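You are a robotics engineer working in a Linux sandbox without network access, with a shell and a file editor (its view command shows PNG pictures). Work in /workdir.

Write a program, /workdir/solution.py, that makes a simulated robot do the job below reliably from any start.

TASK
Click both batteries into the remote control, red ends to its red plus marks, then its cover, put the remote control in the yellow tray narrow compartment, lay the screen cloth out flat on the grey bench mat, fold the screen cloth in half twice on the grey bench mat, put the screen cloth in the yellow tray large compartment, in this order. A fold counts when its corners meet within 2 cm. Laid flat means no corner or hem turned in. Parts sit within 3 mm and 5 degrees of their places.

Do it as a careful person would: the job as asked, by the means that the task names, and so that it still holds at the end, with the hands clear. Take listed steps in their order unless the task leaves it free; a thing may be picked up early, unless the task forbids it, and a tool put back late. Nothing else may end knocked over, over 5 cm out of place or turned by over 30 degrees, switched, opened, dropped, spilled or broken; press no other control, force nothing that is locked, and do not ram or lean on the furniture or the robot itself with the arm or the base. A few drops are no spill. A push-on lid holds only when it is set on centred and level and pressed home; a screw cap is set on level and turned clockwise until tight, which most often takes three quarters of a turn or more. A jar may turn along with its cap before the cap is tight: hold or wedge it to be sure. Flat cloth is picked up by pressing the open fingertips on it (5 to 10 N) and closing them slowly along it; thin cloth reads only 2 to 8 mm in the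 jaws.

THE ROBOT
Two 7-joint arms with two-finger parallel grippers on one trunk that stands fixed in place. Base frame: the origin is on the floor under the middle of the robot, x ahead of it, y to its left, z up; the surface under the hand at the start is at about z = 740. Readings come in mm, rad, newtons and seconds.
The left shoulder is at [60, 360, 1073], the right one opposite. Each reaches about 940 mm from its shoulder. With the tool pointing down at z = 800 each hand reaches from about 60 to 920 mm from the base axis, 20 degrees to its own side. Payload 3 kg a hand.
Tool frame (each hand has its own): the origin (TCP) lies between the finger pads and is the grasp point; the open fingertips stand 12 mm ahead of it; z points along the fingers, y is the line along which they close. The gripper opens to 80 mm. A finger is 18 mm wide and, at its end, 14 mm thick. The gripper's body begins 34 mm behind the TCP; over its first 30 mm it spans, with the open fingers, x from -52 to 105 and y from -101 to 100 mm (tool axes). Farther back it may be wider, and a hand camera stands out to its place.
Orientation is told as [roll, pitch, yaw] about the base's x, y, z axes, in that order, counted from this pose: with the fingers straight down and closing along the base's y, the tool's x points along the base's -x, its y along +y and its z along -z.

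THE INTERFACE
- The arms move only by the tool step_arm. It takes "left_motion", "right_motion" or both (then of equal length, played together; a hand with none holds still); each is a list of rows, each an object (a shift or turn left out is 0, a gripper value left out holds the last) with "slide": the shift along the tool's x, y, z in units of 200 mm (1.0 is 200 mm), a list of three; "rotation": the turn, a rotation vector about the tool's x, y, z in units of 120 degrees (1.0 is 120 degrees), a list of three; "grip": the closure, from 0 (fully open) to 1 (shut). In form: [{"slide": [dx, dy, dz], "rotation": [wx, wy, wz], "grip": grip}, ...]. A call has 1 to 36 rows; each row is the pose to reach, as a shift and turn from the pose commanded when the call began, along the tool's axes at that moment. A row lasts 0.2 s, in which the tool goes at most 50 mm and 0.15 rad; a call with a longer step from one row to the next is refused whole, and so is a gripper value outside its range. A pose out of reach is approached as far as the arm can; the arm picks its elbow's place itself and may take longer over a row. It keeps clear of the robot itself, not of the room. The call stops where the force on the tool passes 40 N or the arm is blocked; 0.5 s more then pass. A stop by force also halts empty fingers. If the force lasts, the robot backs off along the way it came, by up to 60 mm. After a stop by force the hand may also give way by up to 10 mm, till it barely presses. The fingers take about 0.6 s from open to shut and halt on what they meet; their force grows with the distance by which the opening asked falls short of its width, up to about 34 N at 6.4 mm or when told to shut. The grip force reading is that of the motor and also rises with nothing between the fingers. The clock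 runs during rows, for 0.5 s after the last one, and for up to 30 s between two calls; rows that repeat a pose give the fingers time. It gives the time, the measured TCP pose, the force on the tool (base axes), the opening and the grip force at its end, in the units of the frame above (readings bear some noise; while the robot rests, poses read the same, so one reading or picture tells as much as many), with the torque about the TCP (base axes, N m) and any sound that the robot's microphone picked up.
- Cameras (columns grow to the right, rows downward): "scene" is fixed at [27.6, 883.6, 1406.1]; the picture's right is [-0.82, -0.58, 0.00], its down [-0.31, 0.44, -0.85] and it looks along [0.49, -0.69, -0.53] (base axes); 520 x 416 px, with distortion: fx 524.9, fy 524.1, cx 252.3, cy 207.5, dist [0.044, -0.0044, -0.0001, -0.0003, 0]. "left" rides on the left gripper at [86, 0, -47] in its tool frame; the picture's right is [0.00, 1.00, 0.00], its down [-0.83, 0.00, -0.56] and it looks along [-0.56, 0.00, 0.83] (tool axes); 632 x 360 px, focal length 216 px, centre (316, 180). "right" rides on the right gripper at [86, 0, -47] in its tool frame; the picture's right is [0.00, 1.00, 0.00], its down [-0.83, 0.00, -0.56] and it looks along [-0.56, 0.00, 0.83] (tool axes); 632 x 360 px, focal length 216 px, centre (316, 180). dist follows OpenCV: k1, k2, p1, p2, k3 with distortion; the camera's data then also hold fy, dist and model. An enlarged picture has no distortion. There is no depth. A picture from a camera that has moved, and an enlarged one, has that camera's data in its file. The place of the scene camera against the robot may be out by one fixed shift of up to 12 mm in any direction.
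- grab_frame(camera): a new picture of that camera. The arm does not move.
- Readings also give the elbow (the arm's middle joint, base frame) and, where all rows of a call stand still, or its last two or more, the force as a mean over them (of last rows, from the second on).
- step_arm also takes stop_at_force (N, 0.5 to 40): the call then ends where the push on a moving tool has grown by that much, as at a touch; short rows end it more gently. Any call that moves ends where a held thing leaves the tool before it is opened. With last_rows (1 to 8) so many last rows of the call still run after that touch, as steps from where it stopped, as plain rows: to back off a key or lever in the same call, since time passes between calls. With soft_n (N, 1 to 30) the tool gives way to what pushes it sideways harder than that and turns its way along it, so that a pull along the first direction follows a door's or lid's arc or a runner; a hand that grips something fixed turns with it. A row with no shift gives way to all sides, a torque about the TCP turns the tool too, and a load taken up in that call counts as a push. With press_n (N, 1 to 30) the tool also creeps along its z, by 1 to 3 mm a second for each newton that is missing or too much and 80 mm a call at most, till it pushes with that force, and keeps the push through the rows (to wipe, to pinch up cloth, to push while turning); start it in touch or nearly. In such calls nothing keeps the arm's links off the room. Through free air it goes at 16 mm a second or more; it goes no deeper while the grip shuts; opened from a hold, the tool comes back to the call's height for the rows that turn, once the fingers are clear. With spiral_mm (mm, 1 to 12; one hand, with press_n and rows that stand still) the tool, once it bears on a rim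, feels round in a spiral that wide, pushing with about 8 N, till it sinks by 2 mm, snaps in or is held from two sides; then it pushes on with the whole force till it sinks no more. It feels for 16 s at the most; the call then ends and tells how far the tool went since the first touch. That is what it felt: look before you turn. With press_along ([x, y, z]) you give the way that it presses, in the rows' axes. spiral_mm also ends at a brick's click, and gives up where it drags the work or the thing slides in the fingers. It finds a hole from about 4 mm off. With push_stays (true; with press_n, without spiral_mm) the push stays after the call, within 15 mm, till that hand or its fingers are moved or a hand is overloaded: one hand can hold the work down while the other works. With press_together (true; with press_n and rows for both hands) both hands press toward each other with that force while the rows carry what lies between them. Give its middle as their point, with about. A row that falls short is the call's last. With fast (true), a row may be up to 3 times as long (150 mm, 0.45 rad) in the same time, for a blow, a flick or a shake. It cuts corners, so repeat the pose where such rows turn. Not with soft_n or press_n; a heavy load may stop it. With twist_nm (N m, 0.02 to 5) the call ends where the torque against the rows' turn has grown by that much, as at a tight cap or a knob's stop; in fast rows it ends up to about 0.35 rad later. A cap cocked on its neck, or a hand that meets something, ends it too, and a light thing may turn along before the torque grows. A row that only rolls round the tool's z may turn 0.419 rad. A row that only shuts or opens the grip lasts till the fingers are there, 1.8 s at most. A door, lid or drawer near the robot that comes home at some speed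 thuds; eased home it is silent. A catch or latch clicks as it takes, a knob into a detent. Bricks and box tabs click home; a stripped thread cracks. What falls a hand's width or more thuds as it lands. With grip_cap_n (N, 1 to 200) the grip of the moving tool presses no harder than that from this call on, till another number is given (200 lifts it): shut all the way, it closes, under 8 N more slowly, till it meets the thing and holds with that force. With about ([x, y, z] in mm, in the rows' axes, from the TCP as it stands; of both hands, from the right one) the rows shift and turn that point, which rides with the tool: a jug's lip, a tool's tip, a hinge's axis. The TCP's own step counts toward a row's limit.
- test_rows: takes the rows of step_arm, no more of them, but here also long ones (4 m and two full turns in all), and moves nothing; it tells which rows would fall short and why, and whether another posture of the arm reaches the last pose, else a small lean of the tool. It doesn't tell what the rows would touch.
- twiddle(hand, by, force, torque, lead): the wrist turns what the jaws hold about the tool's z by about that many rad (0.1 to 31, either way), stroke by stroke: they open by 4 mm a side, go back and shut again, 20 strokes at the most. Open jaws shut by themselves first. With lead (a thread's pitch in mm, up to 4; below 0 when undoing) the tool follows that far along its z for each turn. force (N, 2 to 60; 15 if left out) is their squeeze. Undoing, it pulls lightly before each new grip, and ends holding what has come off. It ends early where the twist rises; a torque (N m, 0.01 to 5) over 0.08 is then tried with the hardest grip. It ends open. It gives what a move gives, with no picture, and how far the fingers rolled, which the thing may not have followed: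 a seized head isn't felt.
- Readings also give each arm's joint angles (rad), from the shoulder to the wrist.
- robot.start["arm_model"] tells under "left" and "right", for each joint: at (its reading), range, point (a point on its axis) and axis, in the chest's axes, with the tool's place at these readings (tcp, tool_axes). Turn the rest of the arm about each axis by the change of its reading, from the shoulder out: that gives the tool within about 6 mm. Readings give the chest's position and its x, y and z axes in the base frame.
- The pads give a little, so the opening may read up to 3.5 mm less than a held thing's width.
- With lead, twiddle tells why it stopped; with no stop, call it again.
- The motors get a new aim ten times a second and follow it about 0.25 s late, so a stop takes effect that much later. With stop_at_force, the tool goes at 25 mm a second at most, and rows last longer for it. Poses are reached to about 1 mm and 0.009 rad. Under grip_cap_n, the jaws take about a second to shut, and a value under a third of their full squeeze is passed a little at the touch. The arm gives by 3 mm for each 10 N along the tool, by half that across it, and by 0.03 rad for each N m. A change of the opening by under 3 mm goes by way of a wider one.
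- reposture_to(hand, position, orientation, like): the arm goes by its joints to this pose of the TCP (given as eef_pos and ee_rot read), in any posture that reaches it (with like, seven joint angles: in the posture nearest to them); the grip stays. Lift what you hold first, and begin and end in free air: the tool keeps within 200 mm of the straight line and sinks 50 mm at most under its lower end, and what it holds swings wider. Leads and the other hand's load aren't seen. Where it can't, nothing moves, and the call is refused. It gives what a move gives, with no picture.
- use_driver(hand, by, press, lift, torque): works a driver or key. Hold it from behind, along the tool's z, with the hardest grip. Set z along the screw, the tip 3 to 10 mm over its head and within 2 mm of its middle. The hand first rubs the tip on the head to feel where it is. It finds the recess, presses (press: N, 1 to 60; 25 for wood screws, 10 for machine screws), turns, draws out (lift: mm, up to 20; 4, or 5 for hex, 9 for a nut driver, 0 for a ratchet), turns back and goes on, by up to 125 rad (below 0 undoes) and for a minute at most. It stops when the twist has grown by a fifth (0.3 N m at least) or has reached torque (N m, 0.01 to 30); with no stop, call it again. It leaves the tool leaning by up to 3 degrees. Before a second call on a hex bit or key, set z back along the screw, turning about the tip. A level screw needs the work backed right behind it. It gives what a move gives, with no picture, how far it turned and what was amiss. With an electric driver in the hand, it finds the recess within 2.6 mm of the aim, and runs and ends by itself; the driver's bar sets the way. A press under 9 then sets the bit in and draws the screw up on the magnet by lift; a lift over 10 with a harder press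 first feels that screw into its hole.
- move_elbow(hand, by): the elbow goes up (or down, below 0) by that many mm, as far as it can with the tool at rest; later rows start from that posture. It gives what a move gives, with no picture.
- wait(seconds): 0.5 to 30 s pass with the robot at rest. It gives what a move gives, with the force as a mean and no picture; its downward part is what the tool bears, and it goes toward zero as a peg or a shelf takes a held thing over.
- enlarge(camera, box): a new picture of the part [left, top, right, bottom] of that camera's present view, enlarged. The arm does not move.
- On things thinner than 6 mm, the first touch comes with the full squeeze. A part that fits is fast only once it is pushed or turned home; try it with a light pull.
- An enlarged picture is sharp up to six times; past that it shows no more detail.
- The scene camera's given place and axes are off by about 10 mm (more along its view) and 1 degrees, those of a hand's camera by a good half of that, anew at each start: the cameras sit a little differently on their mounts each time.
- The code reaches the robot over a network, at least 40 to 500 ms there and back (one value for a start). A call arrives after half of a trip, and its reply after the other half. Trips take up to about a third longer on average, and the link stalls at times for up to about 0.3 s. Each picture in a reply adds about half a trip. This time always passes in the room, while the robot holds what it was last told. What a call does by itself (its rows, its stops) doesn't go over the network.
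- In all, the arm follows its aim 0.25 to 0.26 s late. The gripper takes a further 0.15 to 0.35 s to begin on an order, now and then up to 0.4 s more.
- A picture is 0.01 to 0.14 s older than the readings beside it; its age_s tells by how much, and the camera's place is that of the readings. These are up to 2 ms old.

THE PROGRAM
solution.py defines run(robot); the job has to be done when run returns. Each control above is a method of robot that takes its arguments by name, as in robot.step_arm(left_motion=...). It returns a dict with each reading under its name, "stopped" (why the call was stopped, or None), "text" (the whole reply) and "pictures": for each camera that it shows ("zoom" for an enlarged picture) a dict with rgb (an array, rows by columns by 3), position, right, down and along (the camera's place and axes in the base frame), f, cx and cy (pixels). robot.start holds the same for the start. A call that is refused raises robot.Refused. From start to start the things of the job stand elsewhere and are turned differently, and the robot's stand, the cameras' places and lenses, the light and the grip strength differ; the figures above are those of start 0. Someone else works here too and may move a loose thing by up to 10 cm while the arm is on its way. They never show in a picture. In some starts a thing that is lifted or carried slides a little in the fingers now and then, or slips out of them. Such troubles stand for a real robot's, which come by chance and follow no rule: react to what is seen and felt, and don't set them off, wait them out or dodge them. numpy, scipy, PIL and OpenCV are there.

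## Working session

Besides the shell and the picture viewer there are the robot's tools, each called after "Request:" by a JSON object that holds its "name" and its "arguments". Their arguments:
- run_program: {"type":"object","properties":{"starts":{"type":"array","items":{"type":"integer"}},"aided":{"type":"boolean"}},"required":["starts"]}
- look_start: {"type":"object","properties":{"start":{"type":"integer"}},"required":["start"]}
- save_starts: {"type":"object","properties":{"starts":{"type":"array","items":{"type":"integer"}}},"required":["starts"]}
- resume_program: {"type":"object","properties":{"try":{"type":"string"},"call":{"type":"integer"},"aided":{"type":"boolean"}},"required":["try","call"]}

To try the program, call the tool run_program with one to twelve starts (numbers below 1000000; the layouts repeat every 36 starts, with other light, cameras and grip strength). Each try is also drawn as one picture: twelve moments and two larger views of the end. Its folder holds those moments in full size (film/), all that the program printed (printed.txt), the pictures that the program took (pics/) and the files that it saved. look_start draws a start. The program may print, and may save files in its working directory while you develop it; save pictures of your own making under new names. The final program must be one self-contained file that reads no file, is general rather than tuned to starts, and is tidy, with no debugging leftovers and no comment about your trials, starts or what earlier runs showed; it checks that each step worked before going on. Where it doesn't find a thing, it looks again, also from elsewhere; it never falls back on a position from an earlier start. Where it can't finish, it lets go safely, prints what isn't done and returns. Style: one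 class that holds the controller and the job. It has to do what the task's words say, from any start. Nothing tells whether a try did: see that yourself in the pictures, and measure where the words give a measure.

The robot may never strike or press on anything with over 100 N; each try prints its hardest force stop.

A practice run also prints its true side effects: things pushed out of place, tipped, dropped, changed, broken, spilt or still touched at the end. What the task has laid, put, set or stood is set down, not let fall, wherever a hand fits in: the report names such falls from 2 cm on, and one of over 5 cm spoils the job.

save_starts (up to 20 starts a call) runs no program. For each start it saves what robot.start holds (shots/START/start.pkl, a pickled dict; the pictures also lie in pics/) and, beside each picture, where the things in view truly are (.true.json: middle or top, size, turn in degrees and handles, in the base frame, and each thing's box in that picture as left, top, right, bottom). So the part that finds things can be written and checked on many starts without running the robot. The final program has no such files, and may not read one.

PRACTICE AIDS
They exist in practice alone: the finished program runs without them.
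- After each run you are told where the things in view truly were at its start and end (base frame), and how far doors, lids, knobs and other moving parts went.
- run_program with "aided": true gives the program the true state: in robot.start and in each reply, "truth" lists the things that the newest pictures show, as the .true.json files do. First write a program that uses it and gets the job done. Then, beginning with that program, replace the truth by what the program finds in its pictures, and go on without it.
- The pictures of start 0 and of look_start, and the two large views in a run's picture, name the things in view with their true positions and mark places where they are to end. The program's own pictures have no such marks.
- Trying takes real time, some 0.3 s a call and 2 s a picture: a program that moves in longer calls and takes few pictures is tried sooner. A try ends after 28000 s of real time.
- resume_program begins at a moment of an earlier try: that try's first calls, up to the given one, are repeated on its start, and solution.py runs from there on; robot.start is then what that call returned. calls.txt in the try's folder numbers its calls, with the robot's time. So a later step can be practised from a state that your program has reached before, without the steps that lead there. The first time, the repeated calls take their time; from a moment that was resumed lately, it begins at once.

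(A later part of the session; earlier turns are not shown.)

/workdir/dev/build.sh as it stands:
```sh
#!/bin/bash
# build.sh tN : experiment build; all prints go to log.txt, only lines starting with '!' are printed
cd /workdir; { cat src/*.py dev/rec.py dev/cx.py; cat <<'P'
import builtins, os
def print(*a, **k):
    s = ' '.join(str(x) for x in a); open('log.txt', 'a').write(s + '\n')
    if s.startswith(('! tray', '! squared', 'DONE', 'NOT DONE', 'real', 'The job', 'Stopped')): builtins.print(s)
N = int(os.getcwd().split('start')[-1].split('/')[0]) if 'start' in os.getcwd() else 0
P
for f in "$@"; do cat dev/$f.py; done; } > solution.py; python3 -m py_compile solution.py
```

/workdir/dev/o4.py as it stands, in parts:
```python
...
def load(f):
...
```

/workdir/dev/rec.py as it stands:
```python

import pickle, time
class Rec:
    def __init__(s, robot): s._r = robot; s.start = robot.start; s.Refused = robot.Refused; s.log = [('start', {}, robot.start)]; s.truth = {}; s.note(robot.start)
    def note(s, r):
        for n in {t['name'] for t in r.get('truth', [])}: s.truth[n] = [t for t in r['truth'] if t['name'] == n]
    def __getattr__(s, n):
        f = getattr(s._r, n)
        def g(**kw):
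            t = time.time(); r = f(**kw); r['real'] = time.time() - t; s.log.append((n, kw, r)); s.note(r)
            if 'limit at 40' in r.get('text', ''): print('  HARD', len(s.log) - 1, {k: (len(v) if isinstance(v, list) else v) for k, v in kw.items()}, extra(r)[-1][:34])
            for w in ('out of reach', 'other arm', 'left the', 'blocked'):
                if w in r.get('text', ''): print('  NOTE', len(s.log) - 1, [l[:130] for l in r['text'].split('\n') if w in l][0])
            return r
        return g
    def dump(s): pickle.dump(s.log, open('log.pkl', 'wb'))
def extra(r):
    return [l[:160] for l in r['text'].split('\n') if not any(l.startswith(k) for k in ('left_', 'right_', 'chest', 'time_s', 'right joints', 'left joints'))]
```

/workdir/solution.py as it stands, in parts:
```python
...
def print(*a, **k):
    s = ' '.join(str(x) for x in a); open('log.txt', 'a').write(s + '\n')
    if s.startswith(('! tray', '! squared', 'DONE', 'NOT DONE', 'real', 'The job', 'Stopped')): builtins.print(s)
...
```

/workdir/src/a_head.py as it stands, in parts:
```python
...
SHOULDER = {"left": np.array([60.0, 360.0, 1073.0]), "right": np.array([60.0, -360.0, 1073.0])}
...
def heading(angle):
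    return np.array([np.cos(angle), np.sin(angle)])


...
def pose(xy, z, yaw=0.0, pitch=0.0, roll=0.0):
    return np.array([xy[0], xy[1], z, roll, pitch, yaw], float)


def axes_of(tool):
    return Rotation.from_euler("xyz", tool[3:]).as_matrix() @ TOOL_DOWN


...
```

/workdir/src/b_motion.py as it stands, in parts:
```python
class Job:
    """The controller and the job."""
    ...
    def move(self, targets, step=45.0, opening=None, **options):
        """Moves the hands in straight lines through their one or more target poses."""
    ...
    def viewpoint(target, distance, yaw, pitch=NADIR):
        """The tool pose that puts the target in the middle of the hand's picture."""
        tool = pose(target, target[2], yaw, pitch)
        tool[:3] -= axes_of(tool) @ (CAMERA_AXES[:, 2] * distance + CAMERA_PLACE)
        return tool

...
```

```bash
cd /workdir; for r in 052 053 057; do for d in runs/${r}_*; do echo "${d#runs/} v$(( ${d##*start}/36%6 )) $(sed -n '/! strip/,/! quarter/p' $d/log.txt | grep -E '^ *pinch|c2 low|quarter' | sed 's/^ *//; s/pinch //; s/c2 low.*\[/[/; s/! quarter.*max/Q/' | cut -c1-30 | tail -4 | tr '\n' '|')"; done; done; grep -h -A3 '^V = \|^V=' runs/05[237]_*/solution.py | sort | uniq | cut -c1-250 | head -12
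```

```text
052_start1014 v4 8.8/20 2.4/9|8.8/21 2.1/23|Q 19 size [166. 160.]|
052_start1027 v4 2.3/16 2.4/33 stops so far: 1,|Q 30 size [163. 154.]|
052_start1069 v5 3.5/29 2.4/13|3.5/29 2.3/15|Q 46 size [165. 165.]|
052_start1079 v5 2.6/34 1.3/34|Q 138 size [185. 168.]|
052_start870 v0 6.3/11 2.8/6|6.5/9 1.8/24|2.1/23 1.8/24|Q 25 size [164. 163.]|
052_start899 v0 10.8/25 2.1/27|Q 28 size [164. 162.]|
052_start903 v1 2.0/19 0.2/22 stops so far: 1,|0.2/21 stops so far: 2, the ha|0.2/23 stops so far: 4, the ha|Q 334 size [312. 157.]|
052_start916 v1 8.2/20 2.6/8|8.2/20 2.6/10|8.2/19 2.6/12|Q 20 size [162. 161.]|
052_start953 v2 3.4/37 2.8/37|Q 40 size [166. 162.]|
052_start963 v2 3.2/39 2.9/39|Q 35 size [163. 162.]|
052_start983 v3 1.8/29 2.0/34|Q 17 size [162. 161.]|
052_start996 v3 7.9/24 2.4/11|7.9/24 2.4/13|7.9/24 2.8/14|Q 27 size [159. 162.]|
053_start1086 v0 7.8/22 2.5/9|7.9/22 2.3/22|[2.5, 2.3]|Q 15 [168. 154.]|
053_start1115 v0 7.0/23 2.1/26|[1.9, 2.2]|Q 19 [170. 155.]|
053_start1119 v1 8.2/23 2.4/15|8.2/22 2.4/18|[1.9, 2.4]|Q 16 [171. 159.]|
053_start1132 v1 8.0/23 2.6/8|8.4/23 2.6/15|[1.9, 2.2]|Q 30 [173. 154.]|
053_start1169 v2 5.9/30 2.1/40|[4.9, 2.1]|Q 29 [173. 158.]|
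053_start1179 v2 8.0/22 2.2/26|[1.9, 2.2]|Q 25 [177. 157.]|
053_start1199 v3 7.9/22 4.6/3|7.9/22 2.0/26|[7.8, 1.9]|Q 28 [172. 160.]|
053_start1212 v3 8.0/25 2.3/13|8.0/25 2.4/26|[2.1, 2.4]|Q 29 [174. 157.]|
053_start1243 v4 4.0/7 2.7/4|2.9/21 2.1/22|[2.8, 2.1]|Q 20 [170. 160.]|
053_start1259 v4 2.8/28 1.8/29|[2.9, 1.8]|Q 46 [181. 160.]|
053_start1263 v5 8.8/22 2.5/25|[1.8, 2.4]|Q 18 [170. 161.]|
053_start1285 v5 8.4/21 1.7/8|8.4/21 1.6/18|[2.0, 1.5]|Q 37 [165. 152.]|
057_start1302 v0 7.2/28 2.4/20|[2.2, 2.4]|Q 12 adj 12|
057_start1312 v0 7.1/27 2.5/10|7.1/28 2.5/16|[2.1, 2.5]|Q 13 adj 13|
057_start1359 v1 8.4/23 2.3/17|[2.0, 2.3]|[2.0, 3.2]|Q 40 adj 40|
057_start1367 v1 2.3/24|[1.9, 2.2]|[1.9, 4.1]|Q 53 adj 44|
057_start1371 v2 Q 214 adj 203|
057_start1379 v2 Q 222 adj 222|
057_start1421 v3 8.3/24 2.7/11|8.3/24 2.4/14|[2.3, 2.6]|Q 7 adj 5|
057_start1423 v3 7.9/19 2.6/9|7.9/19 2.7/10|[2.3, 2.7]|Q 21 adj 21|
057_start1464 v4 7.9/22 2.2/15|[2.1, 2.2]|[2.1, 4.3]|Q 19 adj 18|
057_start1465 v4 7.9/29 1.5/36|[1.9, 1.5]|[1.9, 3.3]|Q 62 adj 42|
057_start1482 v5 Q 227 adj 227|
057_start1507 v5 Q 221 adj 221|
         W3=36, out=8, lift=812, carry='scoop', in3=5, Ft=4)
         W3=64, out=8, lift=812, rise=0, carry='scoop', in3=5)
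         regrasp=0, conv=0, Wc=44, short=14, deep=40, sq=16, back3=205)
--
V = dict(flat=0.93, slack=15, lay1=L0, lay2=L0, bias1=0, inset=18, W1=50, F1=10, F2=7, F3=8, step=8, bias2=0, biash=2, spine=12, W2=50, stretch1=1, stretch2=1,
V = dict(flat=0.93, span=300, over=10, slack=15, lay1=L0, lay2=L0, bias1=0, inset=18, W1=50, F1=10, F2=8, F3=2, step=8, bias2=6, biash=4.5, spine=2, W2=50, stretch1=1, stretch2=1,
V = dict(flat=0.93, span=300, over=10, slack=15, lay1=L0, lay2=L0, bias1=0, inset=18, W1=50, F1=10, F2=8, F3=6, step=8, bias2=0, biash=2, spine=4, W2=50, stretch1=1, stretch2=1,
V.update([dict(), dict(W3=26, spine=0, F3=4), dict(carry='corner', W3=78, in3=24, F3=2), dict(W3=48, bias2=-5), dict(carry='along', W3=50, in3=2, F3=8, spine=0, bias2=-5), dict(W3=80, spine=8, bias2=3, Ft=8)][N // 36 % 6])
V.update([dict(), dict(regrasp=1), dict(conv=1), dict(F3=5), dict(regrasp=1, F3=5), dict(conv=1, F3=5)][N // 36 % 6])
V.update([dict(W2=56, F2=6), dict(spine=4), dict(spine=4, W2=78, W3=80), dict(spine=0), dict(spine=8, F2=10, W3=80), dict(spine=20)][N // 36 % 6])
def corners(j): return np.array(j.robot.truth['screen cloth'][0]['own_corners'])
def gaps(j, tag):
```

```bash
cd /workdir; grep -l test_rows dev/*.py; grep -h -m2 -i -E 'fall short|falls short|posture' runs/00*/printed.txt runs/01*/printed.txt runs/02*/printed.txt 2>/dev/null | cut -c1-420 | sort -u | head -6; for n in 1795 1816 1821 1827 1768; do echo "== $n"; grep -v '^#' runs/059_start$n/log.txt | grep -v 'left the' | sed 's/; the commanded pose.*//; s/^ *//' | cut -c1-135 | awk '{k=$0; gsub(/[0-9.-]+/,"",k)} !(k in s){s[k]=1; print}' | head -6; done
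```

```text
{'stopped': None, 'text': 'right hand would fall short: row 1, 2, 3, 4, 5, 6, 7, 8, 9, 10, 11, 12 (row 1: joint 2, 4 at its end (1 is at the shoulder); short by 5.0 mm and 0.087 rad; another posture of the arm reaches the last pose)', 'right hand would fall short': 'row 1, 2, 3, 4, 5, 6, 7, 8, 9, 10, 11, 12 (row 1: joint 2, 4 at its end (1 is at the shoulder); short by 5.0 mm and 0.087 rad; another posture of the arm
{'stopped': None, 'text': 'right hand would fall short: row 8, 9 (row 8: joint 2, 4 at its end (1 is at the shoulder); short by 24.0 mm and 0.035 rad; another posture of the arm reaches the last pose)', 'right hand would fall short': 'row 8, 9 (row 8: joint 2, 4 at its end (1 is at the shoulder); short by 24.0 mm and 0.035 rad; another posture of the arm reaches the last pose)', 'truth': [{'name': 'remote control', '
== 1795
NOTE 14 left hand out of reach, approached as far as the arm can: row 6 (row 6: the arm is stretched; short by 11.0 mm and 0.07 rad)
grasp r [ 360. -424.] 13.1 
lower 0.8 
press -0.7  snap
NOTE 63 right hand out of reach, approached as far as the arm can: row 1 (row 1: the arm would meet the robot's body; short by 30.0 mm 
NOTE 65 right hand out of reach, approached as far as the arm can: row 3 (row 3: the arm would meet the robot's body; short by 5.0 mm a
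== 1816
grasp r [ 390. -359.] 12.5 
lower 2.2 
press -0.9  snap
grasp l [ 353. -360.] 12.7 
NOTE 67 left hand out of reach, approached as far as the arm can: row 6 (row 6: the arm would meet the other arm; short by 5.0 mm and 0
carry FAILED 12.7 ['left hand out of reach, approached as far as the arm can: row 6 (row 6: the arm would meet the other arm; short by 
== 1821
NOTE 38 right hand out of reach, approached as far as the arm can: row 13 (row 13: joint 5, 6 at its end (1 is at the shoulder); short 
NOTE 39 left hand out of reach, approached as far as the arm can: row 16 (row 16: the arm would meet the other arm; short by 31.0 mm an
NOTE 40 left hand out of reach, approached as far as the arm can: row 1 (row 1: the arm would meet the other arm; short by 10.0 mm and 
grasp l [ 347. -267.] 28.2 FAILED 
NOTE 47 right hand out of reach, approached as far as the arm can: row 2 (row 2: joint 4, 5 at its end (1 is at the shoulder); short by
NOTE 49 right hand out of reach, approached as far as the arm can: row 5 (row 5: the arm would meet the robot's body; short by 3.0 mm a
== 1827
grasp l [ 327. -278.] 12.6 
NOTE 54 left hand out of reach, approached as far as the arm can: row 7 (row 7: the arm would meet the other arm; short by 5.0 mm and 0
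carry FAILED 12.6 ['left hand out of reach, approached as far as the arm can: row 7 (row 7: the arm would meet the other arm; short by 
lower -1.1 
NOTE 198 left hand out of reach, approached as far as the arm can: row 7 (row 7: the arm would meet the other arm; short by 10.0 mm and
Stopped: the batteries do not click in. Not done: clicking in the batteries; clicking on the cover; putting the remote control in the t
== 1768
grasp r [455. -69.] 13.0 
lower 0.4 
press -0.3  snap
grasp r [ 461. -105.] 12.8 
jaws spiral z784.5 
jaws spiral z774.2  snap
```

```bash
cd /workdir; cat > dev/p4.py <<'E'
import re
def rows_for(j, h, path):
    A = axes_of(j.aim[h])
    return [dict(slide=list(A.T @ (p - j.aim[h])[:3] / 200), rotation=list(Rotation.from_matrix(A.T @ axes_of(p)).as_rotvec() / np.radians(120))) for p in path]
def first_bad(j, h, path):
    t = j.robot.test_rows(**{h + '_motion': rows_for(j, h, path)})['text']
    m = re.search(r'\(row (\d+): ([^;(]*)', t)
    return (int(m.group(1)) - 1, re.sub('the arm (would meet|is)|at its end|the |joint| ', '', m.group(2))[:6]) if m else (len(path), '')
def leaned(p, az, a):
    R = Rotation.from_rotvec(a * np.r_[heading(az + np.pi / 2), 0]) * Rotation.from_euler('xyz', p[3:])
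    return np.r_[p[:3], R.as_euler('xyz')]
def run(robot):
    j = Job(robot); S = SHOULDER['right'][:2]
    if N % 3 < 2:
        j.move({'left': np.array([300, 680, 1050, 0, 0, 0.]), 'right': np.array([480, -360, 900, 0, 0, 0.785])})
        rs = np.arange(400, 150, -10)
        for az in (-0.2, 0.35):
            for lean in ((0, 0.2, 0.4) if N % 3 == 0 else (165, 320)):
                out = []
                for y in range(-105, 200, 30):
                    yaw = az + np.radians(y); mid = [np.r_[j.aim['right'][:5], (yaw + 0.785) / 2]]
                    if N % 3 == 0: path = [leaned(pose(S + r * heading(az), 760, yaw), az, lean) for r in rs]
                    else: path = [j.viewpoint(np.r_[S + r * heading(az), 765], lean, yaw) for r in rs]
                    k, why = first_bad(j, 'right', mid + path); out.append('%d:%d%s' % (y, 410 - 10 * (k - 1), why))
                print('az', az, 'lean', lean, ' '.join(out))
    else:
        S = SHOULDER['left'][:2]
        for park in ([430, -430, 1000], [350, -650, 1050], [150, -780, 1050]):
            j.move({'left': np.array([500, 100, 900, 0, 0, -1.2]), 'right': np.array(park + [0, 0, -0.5])})
            print(park, j.reading['right_eef_pos'], j.reading['right_joint angles'])
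            for az in (-1.2, -1.1, -0.9):
                for lean in (0, -0.25):
                    out = []
                    for y in (-180, -135, -90, -45, 0, 45, 90):
                        yaw = az + np.radians(y); mid = [np.r_[j.aim['left'][:5], (yaw - 1.2) / 2]]
                        path = [leaned(pose(S + r * heading(az), 765, yaw), az, lean) for r in range(600, 900, 10)]
                        k, why = first_bad(j, 'left', mid + path); out.append('%d:%d%s' % (y, 590 + 10 * (k - 1), why))
                    print(' az', az, 'lean', lean, ' '.join(out))
        print(j.robot.test_rows(left_motion=[dict(slide=[0, 0, -0.01])])['text'])
        j.robot.grab_frame(camera='scene')
E
bash dev/build.sh p4
```

```text
(no output)
```

Request:
{"name": "run_program", "arguments": {"starts": [0,1,2], "aided": true}}

```text
start 0: the program ran to its end; ended at 24 s after 67 calls; force stops 0; side effects: none; picture: runs/060_start0/film.png
truly, at the start (base frame, mm): remote control middle [347.0, -201.0, 761.0], turned 64.0 degrees; battery middle [432.0, -175.0, 755.0], turned 64.0 degrees; battery middle [464.0, -191.0, 755.0], turned -116.0 degrees; battery cover middle [399.0, -281.0, 757.0], turned 58.0 degrees; yellow tray narrow compartment top [576.0, 400.0, 744.0], turned -78.0 degrees; screen cloth middle [505.0, 73.0, 753.0], its own corners [[396.0, -41.0, 741.0], [606.0, -24.0, 741.0], [606.0, 174.0, 743.0], [389.0, 161.0, 742.0]], 43% lying open; grey bench mat top [480.0, 111.0, 740.0], turned 0.0 degrees; yellow tray large compartment top [426.0, 368.0, 744.0], turned -78.0 degrees; red loom middle [570.0, -436.0, 743.0]; remote board middle [385.0, -219.0, 745.0], turned -26.0 degrees; yellow loom middle [670.0, -436.0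, 743.0]; red plug middle [547.0, -518.0, 745.0], turned -85.0 degrees; red plug middle [593.0, -518.0, 745.0], turned -95.0 degrees; yellow plug middle [647.0, -518.0, 745.0], turned -76.0 degrees; yellow tray middle [469.0, 378.0, 752.0], turned -78.0 degrees; yellow plug middle [693.0, -518.0, 745.0], turned -109.0 degrees
truly, at the end (base frame, mm): remote control middle [347.0, -201.0, 761.0], turned 64.0 degrees; battery middle [432.0, -175.0, 755.0], turned 64.0 degrees; battery middle [464.0, -191.0, 755.0], turned -116.0 degrees; battery cover middle [399.0, -281.0, 757.0], turned 58.0 degrees; yellow tray narrow compartment top [576.0, 400.0, 744.0], turned -78.0 degrees; screen cloth middle [505.0, 73.0, 753.0], its own corners [[396.0, -41.0, 741.0], [606.0, -24.0, 741.0], [606.0, 174.0, 743.0], [389.0, 161.0, 742.0]], 43% lying open; grey bench mat top [480.0, 111.0, 740.0], turned 0.0 degrees; yellow tray large compartment top [426.0, 368.0, 744.0], turned -78.0 degrees; red loom middle [570.0, -436.0, 743.0]; red plug middle [547.0, -518.0, 745.0], turned -85.0 degrees; remote board middle [385.0, -219.0, 745.0], turned -26.0 degrees; red plug middle [593.0, -518.0, 745.0], turned -95.0 degrees; yellow loom middle [670.0, -436.0, 743.0]; yellow plug middle [647.0, -518.0, 745.0], turned -76.0 degrees; yellow plug middle [693.0, -518.0, 745.0], turned -109.0 degrees; cartridge fuse middle [550.0, 700.0, 764.0], turned -90.0 degrees

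start 1: the program ran to its end; ended at 20 s after 45 calls; force stops 0; side effects: none; picture: runs/060_start1/film.png
truly, at the start (base frame, mm): remote control middle [379.0, -177.0, 761.0], turned 98.0 degrees; battery middle [436.0, -110.0, 755.0], turned 98.0 degrees; battery middle [471.0, -105.0, 755.0], turned -82.0 degrees; battery cover middle [467.0, -216.0, 757.0], turned 92.0 degrees; yellow tray narrow compartment top [601.0, 412.0, 744.0], turned -79.0 degrees; screen cloth middle [427.0, 127.0, 753.0], its own corners [[355.0, -12.0, 741.0], [551.0, 64.0, 741.0], [495.0, 254.0, 744.0], [290.0, 179.0, 742.0]], 43% lying open; grey bench mat top [480.0, 111.0, 740.0], turned 0.0 degrees; yellow tray large compartment top [450.0, 384.0, 744.0], turned -79.0 degrees; red loom middle [570.0, -436.0, 743.0]; yellow loom middle [670.0, -436.0, 743.0]; remote board middle [421.0, -172.0, 745.0], turned 8.0 degrees; red plug middle [547.0, -518.0, 745.0], turned -85.0 degrees; red plug middle [593.0, -518.0, 745.0], turned -95.0 degrees; yellow tray middle [494.0, 392.0, 752.0], turned -79.0 degrees; yellow plug middle [647.0, -518.0, 745.0], turned -76.0 degrees; yellow plug middle [693.0, -518.0, 745.0], turned -109.0 degrees
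truly, at the end (base frame, mm): remote control middle [379.0, -177.0, 761.0], turned 98.0 degrees; battery middle [436.0, -110.0, 755.0], turned 98.0 degrees; battery middle [471.0, -105.0, 755.0], turned -82.0 degrees; battery cover middle [467.0, -216.0, 757.0], turned 92.0 degrees; yellow tray narrow compartment top [601.0, 412.0, 744.0], turned -79.0 degrees; screen cloth middle [427.0, 127.0, 753.0], its own corners [[355.0, -12.0, 741.0], [551.0, 64.0, 741.0], [495.0, 254.0, 744.0], [290.0, 179.0, 742.0]], 43% lying open; grey bench mat top [480.0, 111.0, 740.0], turned 0.0 degrees; yellow tray large compartment top [450.0, 384.0, 744.0], turned -79.0 degrees; red loom middle [570.0, -436.0, 743.0]; red plug middle [547.0, -518.0, 745.0], turned -85.0 degrees; red plug middle [593.0, -518.0, 745.0], turned -95.0 degrees; remote board middle [421.0, -172.0, 745.0], turned 8.0 degrees; yellow loom middle [670.0, -436.0, 743.0]; yellow plug middle [647.0, -518.0, 745.0], turned -76.0 degrees; yellow plug middle [693.0, -518.0, 745.0], turned -109.0 degrees; pilot bulb middle [550.0, 610.0, 765.0], turned -90.0 degrees

start 2: the program ran to its end; ended at 19 s after 131 calls; force stops 0; side effects: none; picture: runs/060_start2/film.png
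truly, at the start (base frame, mm): remote control middle [400.0, -142.0, 761.0], turned 94.0 degrees; battery middle [461.0, -78.0, 755.0], turned 94.0 degrees; battery middle [497.0, -76.0, 755.0], turned -86.0 degrees; battery cover middle [485.0, -187.0, 757.0], turned 88.0 degrees; yellow tray narrow compartment top [612.0, 410.0, 744.0], turned -67.0 degrees; screen cloth middle [517.0, 98.0, 753.0], its own corners [[454.0, -44.0, 755.0], [645.0, 40.0, 741.0], [579.0, 229.0, 743.0], [378.0, 142.0, 742.0]], 43% lying open; grey bench mat top [480.0, 111.0, 740.0], turned 0.0 degrees; yellow tray large compartment top [471.0, 351.0, 744.0], turned -67.0 degrees; remote board middle [442.0, -139.0, 745.0], turned 4.0 degrees; yellow tray middle [512.0, 368.0, 752.0], turned -67.0 degrees; red loom middle [570.0, -436.0, 743.0]; yellow loom middle [670.0, -436.0, 743.0]; red plug middle [547.0, -518.0, 745.0], turned -85.0 degrees; red plug middle [593.0, -518.0, 745.0], turned -95.0 degrees; yellow plug middle [647.0, -518.0, 745.0], turned -76.0 degrees; yellow plug middle [693.0, -518.0, 745.0], turned -109.0 degrees
truly, at the end (base frame, mm): remote control middle [400.0, -142.0, 761.0], turned 94.0 degrees; battery middle [461.0, -78.0, 755.0], turned 94.0 degrees; battery middle [497.0, -76.0, 755.0], turned -86.0 degrees; battery cover middle [485.0, -187.0, 757.0], turned 88.0 degrees; yellow tray narrow compartment top [612.0, 410.0, 744.0], turned -67.0 degrees; screen cloth middle [517.0, 98.0, 753.0], its own corners [[454.0, -44.0, 755.0], [645.0, 40.0, 741.0], [579.0, 229.0, 743.0], [378.0, 142.0, 742.0]], 43% lying open; grey bench mat top [480.0, 111.0, 740.0], turned 0.0 degrees; yellow tray large compartment top [471.0, 351.0, 744.0], turned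 -67.0 degrees; remote board middle [442.0, -139.0, 745.0], turned 4.0 degrees; yellow tray middle [512.0, 368.0, 752.0], turned -67.0 degrees
```

```bash
cd /workdir; cat runs/060_start[012]/log.txt | cut -c1-200; ls runs/060_start2/pics | head
```

```text
az -0.2 lean 0 -105:2104,6 -75:2104,6 -45:170robot' -15:2104,6 15:2104,6 45:170robot' 75:2104,6 105:2104,6 135:160 165:160 195:160
az -0.2 lean 0.2 -105:190robot' -75:190robot' -45:1904 -15:1904 15:1904 45:1904 75:190robot' 105:1904 135:1904 165:2004,7 195:220robot'
az -0.2 lean 0.4 -105:170robot' -75:170robot' -45:160 -15:170robot' 15:160 45:160 75:170robot' 105:170robot' 135:160 165:160 195:1904,7
az 0.35 lean 0 -105:2104,6 -75:2104,6 -45:170robot' -15:210robot' 15:210robot' 45:170robot' 75:210robot' 105:200robot' 135:170robot' 165:160 195:160
az 0.35 lean 0.2 -105:200robot' -75:1904 -45:1804 -15:190robot' 15:190robot' 45:1804 75:190robot' 105:1904 135:1904 165:2004,7 195:220robot'
az 0.35 lean 0.4 -105:180robot' -75:180robot' -45:160 -15:170robot' 15:170robot' 45:160 75:180robot' 105:180robot' 135:160 165:160 195:190robot'
az -0.2 lean 165 -105:2404 -75:160 -45:160 -15:160 15:160 45:160 75:160 105:2604 135:260robot' 165:310robot' 195:360robot'
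az -0.2 lean 320 -105:210robot' -75:160 -45:160 -15:160 15:160 45:160 75:160 105:230robot' 135:3304 165:400robot' 195:410robot'
az 0.35 lean 165 -105:2404 -75:160 -45:160 -15:160 15:160 45:160 75:160 105:2604 135:260robot' 165:300robot' 195:370robot'
az 0.35 lean 320 -105:210robot' -75:160 -45:160 -15:160 15:160 45:160 75:160 105:220robot' 135:3304 165:400robot' 195:410robot'
[430, -430, 1000] [429.1, -430.9, 998.9] [-0.099, -0.429, -0.094, 2.71, -0.045, 0.862, 0.347]
 az -1.2 lean 0 -180:5907 -135:760othera -90:760othera -45:760othera 0:760othera 45:760othera 90:760othera
 az -1.2 lean -0.25 -180:5907 -135:840stretc -90:840stretc -45:840stretc 0:840stretc 45:840stretc 90:840stretc
 az -1.1 lean 0 -180:780othera -135:780othera -90:780othera -45:780othera 0:780othera 45:780othera 90:780othera
 az -1.1 lean -0.25 -180:840stretc -135:840stretc -90:840stretc -45:840stretc 0:840stretc 45:840stretc 90:840stretc
 az -0.9 lean 0 -180:800stretc -135:800stretc -90:800stretc -45:800stretc 0:800stretc 45:800stretc 90:800stretc
 az -0.9 lean -0.25 -180:840stretc -135:840stretc -90:840stretc -45:840stretc 0:840stretc 45:840stretc 90:840stretc
[350, -650, 1050] [351.2, -651.5, 1048.9] [-0.335, -0.424, -0.431, 2.529, -0.202, 1.014, -0.122]
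 az -1.2 lean 0 -180:5907 -135:800stretc -90:800stretc -45:800stretc 0:800stretc 45:800stretc 90:800stretc
 az -1.2 lean -0.25 -180:5907 -135:840stretc -90:840stretc -45:840stretc 0:840stretc 45:840stretc 90:840stretc
 az -1.1 lean 0 -180:800stretc -135:800stretc -90:800stretc -45:800stretc 0:800stretc 45:800stretc 90:800stretc
 az -1.1 lean -0.25 -180:840stretc -135:840stretc -90:840stretc -45:840stretc 0:840stretc 45:840stretc 90:840stretc
 az -0.9 lean 0 -180:800stretc -135:800stretc -90:800stretc -45:800stretc 0:800stretc 45:800stretc 90:800stretc
 az -0.9 lean -0.25 -180:840stretc -135:840stretc -90:840stretc -45:840stretc 0:840stretc 45:840stretc 90:840stretc
[150, -780, 1050] [150.4, -781.0, 1051.2] [-0.546, -0.456, -0.766, 2.461, -0.356, 1.054, -0.576]
 az -1.2 lean 0 -180:5907 -135:800stretc -90:800stretc -45:800stretc 0:800stretc 45:800stretc 90:800stretc
 az -1.2 lean -0.25 -180:5907 -135:840stretc -90:840stretc -45:840stretc 0:840stretc 45:840stretc 90:840stretc
 az -1.1 lean 0 -180:800stretc -135:800stretc -90:800stretc -45:800stretc 0:800stretc 45:800stretc 90:800stretc
 az -1.1 lean -0.25 -180:840stretc -135:840stretc -90:840stretc -45:840stretc 0:840stretc 45:840stretc 90:840stretc
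 az -0.9 lean 0 -180:800stretc -135:800stretc -90:800stretc -45:800stretc 0:800stretc 45:800stretc 90:800stretc
 az -0.9 lean -0.25 -180:840stretc -135:840stretc -90:840stretc -45:840stretc 0:840stretc 45:840stretc 90:840stretc
every row is in reach
000_left.json
000_left.png
000_right.json
000_right.png
000_scene.json
000_scene.png
134_scene.json
134_scene.png
```

View /workdir/start0/pics/000_scene.png

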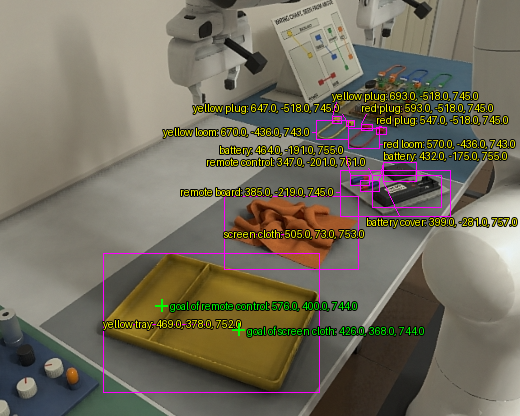

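```bash
cd /workdir; sed -n '/make_room/,/square_up/p' runs/059_start1768/log.txt | sed 's/; the commanded pose.*//; s/^ *//; s/out of reach, approached as far as the arm can//' | cut -c1-150 | head -30; python3 - <<'E'
import json,glob
for n in (1768,1764):
  fs=sorted(glob.glob(f'/workdir/runs/059_start{n}/pics/*_left.json')); print(n,[f.split('/')[-1][:3] for f in fs]); print(list(json.load(open(fs[-1])).keys()))
E
ls runs/059_start1768/film; grep -c HARD runs/059*/log.txt; grep -h HARD runs/059_start17[3-8]*/log.txt runs/059_start1809/log.txt | cut -c1-100
```

```text
#216 make_room t432 r676
see_board <[525, -117] 9> 0.15 room -17 
push_board -81 65 
see_board <[534, -182] 9> 0.13 room 15 
#227 lay_flat t455 r707
is_flat False 0.400 0.43 
is_flat True 0.940 0.99 
#255 first_fold t510 r790
shut 2.7/17 2.8/14 
! strip (7 7) (5 -1) [319. 155.]
#276 second_fold t563 r947
bare_margin 9.0 
NOTE 281 left hand : row 3 (row 3: the arm would meet the other arm; short by 10.0 mm and 0.0
NOTE 281 left hand : row 3 (row 3: the arm would meet the other arm; short by 10.0 mm and 0.0
NOTE 283 stopped in row 5 (left hand): the held thing left the tool
shut 2.2/20 1.5/34 
NOTE 287 stopped in row 2 (left hand): the arm was blocked (arm near the other arm)
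NOTE 287 stopped in row 2 (left hand): the arm was blocked (arm near the other arm)
low (-140 -22) (-124 -18) (134 18) (130 20) [2.2, 1.5]
! quarter (-12 -26) (-9 -28) (11 19) (9 36) max 66 [172. 160.]
#300 square_up t607 r1077
1768 ['000', '002', '331']
['position', 'right', 'down', 'along', 'f', 'cx', 'cy', 'age_s']
1764 ['000', '002', '072', '116', '156', '183', '210', '317']
['position', 'right', 'down', 'along', 'f', 'cx', 'cy', 'age_s']
00_0s.png
01_25s.png
02_56s.png
03_83s.png
04_113s.png
05_147s.png
06_216s.png
07_280s.png
08_350s.png
09_444s.png
10_583s.png
11_696s.png
runs/059_start1730/log.txt:0
runs/059_start1746/log.txt:1
runs/059_start1750/log.txt:0
runs/059_start1761/log.txt:1
runs/059_start1764/log.txt:1
runs/059_start1768/log.txt:0
runs/059_start1787/log.txt:3
runs/059_start1795/log.txt:6
runs/059_start1809/log.txt:1
runs/059_start1816/log.txt:0
runs/059_start1821/log.txt:12
runs/059_start1827/log.txt:0
  HARD 272 {'right_motion': 15, 'stop_at_force': 20} stopped in row 15 (right hand): th
  HARD 315 {'left_motion': 9} stopped in row 9 (left hand): the 
  HARD 292 {'left_motion': 9} stopped in row 2 (left hand): the 
  HARD 173 {'left_motion': 4, 'right_motion': 4, 'press_n': 10, 'grip_cap_n': 30} stopped in row 4 (
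  HARD 175 {'left_motion': 6, 'right_motion': 6, 'press_n': 10} stopped in row 3 (right hand): the
  HARD 214 {'left_motion': 9} stopped in row 1 (left hand): the 
  HARD 213 {'left_motion': 3} stopped in row 3 (left hand): the 
```

View /workdir/runs/059_start1768/film/10_583s.png

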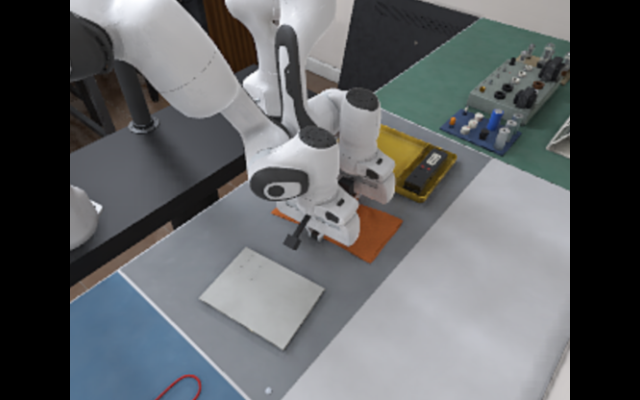

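```bash
cd /workdir; for d in runs/058_* runs/059_*; do s=$(sed -n '/fit_cover/,/stow_remote/p' $d/log.txt | grep -v -E '^#|NOTE|HARD' | sed 's/^ *//; s/jaws spiral z/s/; s/grasp \(.\) \[.*\]/g\1/; s/lower /L/; s/press /P/; s/  */ /g; s/ $//' | tr '\n' '|' | cut -c1-330); [ -n "$s" ] && echo "${d#runs/} $s"; done; cat dev/t7.py | head -30
```

```text
058_start1516 gr 44.9|L0.2 snap|P-0.2|
058_start1534 NOT DONE the cover is not to be found|
058_start1550 gr 45.0|L11.0|s774.3 ['heard: snap', 'stopped in row 2 (right hand): it sank and bears again, or is held from two sides; the commanded pose is now the measured one'] snap|P0.0|
058_start1555 gr 45.4|L12.1|s780.2 ['the right tool went since the first touch: [-0.5, 3.1, -5.5]', 'stopped in row 2 (right hand): it sank and bears again, or is held from two sides; the commanded pose is now the measured one']|P-0.1 snap|
058_start1593 gr 45.1|L11.6|s783.1 ['the right tool went since the first touch: [2.9, 0.5, -2.3]']|s778.9 ['the right tool went since the first touch: [-4.7, 1.5, -4.2]']|P0.1 snap|
058_start1617 gr 44.9|L12.9|s775.7 ['heard: snap', 'stopped in row 2 (right hand): it sank and bears again, or is held from two sides; the commanded pose is now the measured one'] snap|P0.5|
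058_start1632 gr 45.2|L10.1|s783.3 ['the right tool went since the first touch: [-0.2, -2.5, -0.2]']|s783.6 ['the right tool went since the first touch: [0.0, -2.7, -0.1]']|s783.7 ['the right tool went since the first touch: [2.4, 5.0, 0.1]']|L-0.8|gr 44.9|L9.1|s772.2 ['heard: snap', 'stopped in row 2 (right hand): it sank and bears again, or
058_start1639 gr 45.1|L11.3|s774.3 ['heard: snap', 'stopped in row 2 (right hand): it sank and bears again, or is held from two sides; the commanded pose is now the measured one'] snap|P-0.1|
058_start1671 gr 44.8|L10.9|s784.5 ['the right tool went since the first touch: [-2.5, 0.6, 0.1]']|s784.6 ['the right tool went since the first touch: [-2.6, -0.1, -0.2]']|s784.5 ['the right tool went since the first touch: [4.7, -2.6, 0.0]']|L0.0|gr 44.8|L9.0|s772.3 ['heard: snap', 'stopped in row 2 (right hand): it sank and bears again, or 
058_start1685 gr 44.9|L11.1|s785.0 ['the right tool went since the first touch: [0.9, -2.7, 0.0]']|s784.6 ['the right tool went since the first touch: [-0.6, -2.9, -0.3]']|s784.4 ['the right tool went since the first touch: [2.5, 4.9, -0.2]']|L0.2|gr 45.0|L10.7|s773.8 ['heard: snap', 'stopped in row 2 (right hand): it sank and bears again, or
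058_start1692 gl 45.1|L13.2|s786.8 ['the left tool went since the first touch: [-1.0, -3.0, -0.4]']|s786.7 ['the left tool went since the first touch: [-0.6, -2.9, -0.2]']|s786.6 ['the left tool went since the first touch: [2.6, 4.9, -0.1]']|L2.5|gl 44.9|L15.1|s788.5 ['the left tool went since the first touch: [-0.5, -2.6, -0.2]']|s788.5 ['th
058_start1710 gr 44.7|L12.2|s775.3 ['heard: snap', 'stopped in row 2 (right hand): it sank and bears again, or is held from two sides; the commanded pose is now the measured one'] snap|P0.0|
059_start1730 gr 45.0|L0.2 snap|P0.1|
059_start1746 gr 44.8|L12.0|s775.7 snap|P-0.3|
059_start1750 gr 44.8|L10.5|s783.9|L0.3|gr 44.9|L10.4|s773.1 snap|P-0.4|
059_start1761 gr 45.0|L11.5|s785.0|L0.3|gr 45.1|L11.8|s785.3|L0.2|gr 44.8|L12.1|s785.5|L0.6|gr 44.7|L12.7|s785.5|L1.4|gr 45.0|L12.0|s775.0 snap|P0.6|
059_start1764 gl 44.8|L9.7|s783.5|L-0.6|gl 44.9|L10.2|s783.9|L-0.4|gl 45.0|L0.0 snap|P-0.3|
059_start1768 gr 45.1|L18.7|s784.5|s784.0|L1.0|gr 45.0|L19.7|s786.6|s786.4|L1.7|gr 45.2|L10.8|s784.4|L-0.1|gr 44.9|L19.2|s786.1|s785.5|L1.7|gr 44.8|L11.4|s774.2 snap|P-0.3|
059_start1787 gr 44.8|L9.9|s772.9 snap|P0.6|
059_start1809 gr 45.0|L-0.9 snap|P0.3|
V = dict(hover=0.3)
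OFF = np.array([[0, 0], [1.5, 0], [-1.5, 0], [0, 1.5], [2.0, -1.5], [-1.2, -1.2]][N // 36 % 6], float)
_tu = Job.true_up
Job.true_up = lambda j, v, t: _tu(j, v, t) + np.r_[turn(OFF, j.remote.yaw), 0, 0, 0, 0]
def run(robot):
    j = Job(Rec(robot))
    try:
        j.survey(); j.uncover_bay(); j.fit_cover(); j.stow_remote(); j.make_room(); j.see_cloth(); j.restore_board(); print('DONE')
    except Unfinished as e: print('NOT DONE', e)
    j.withdraw()
```

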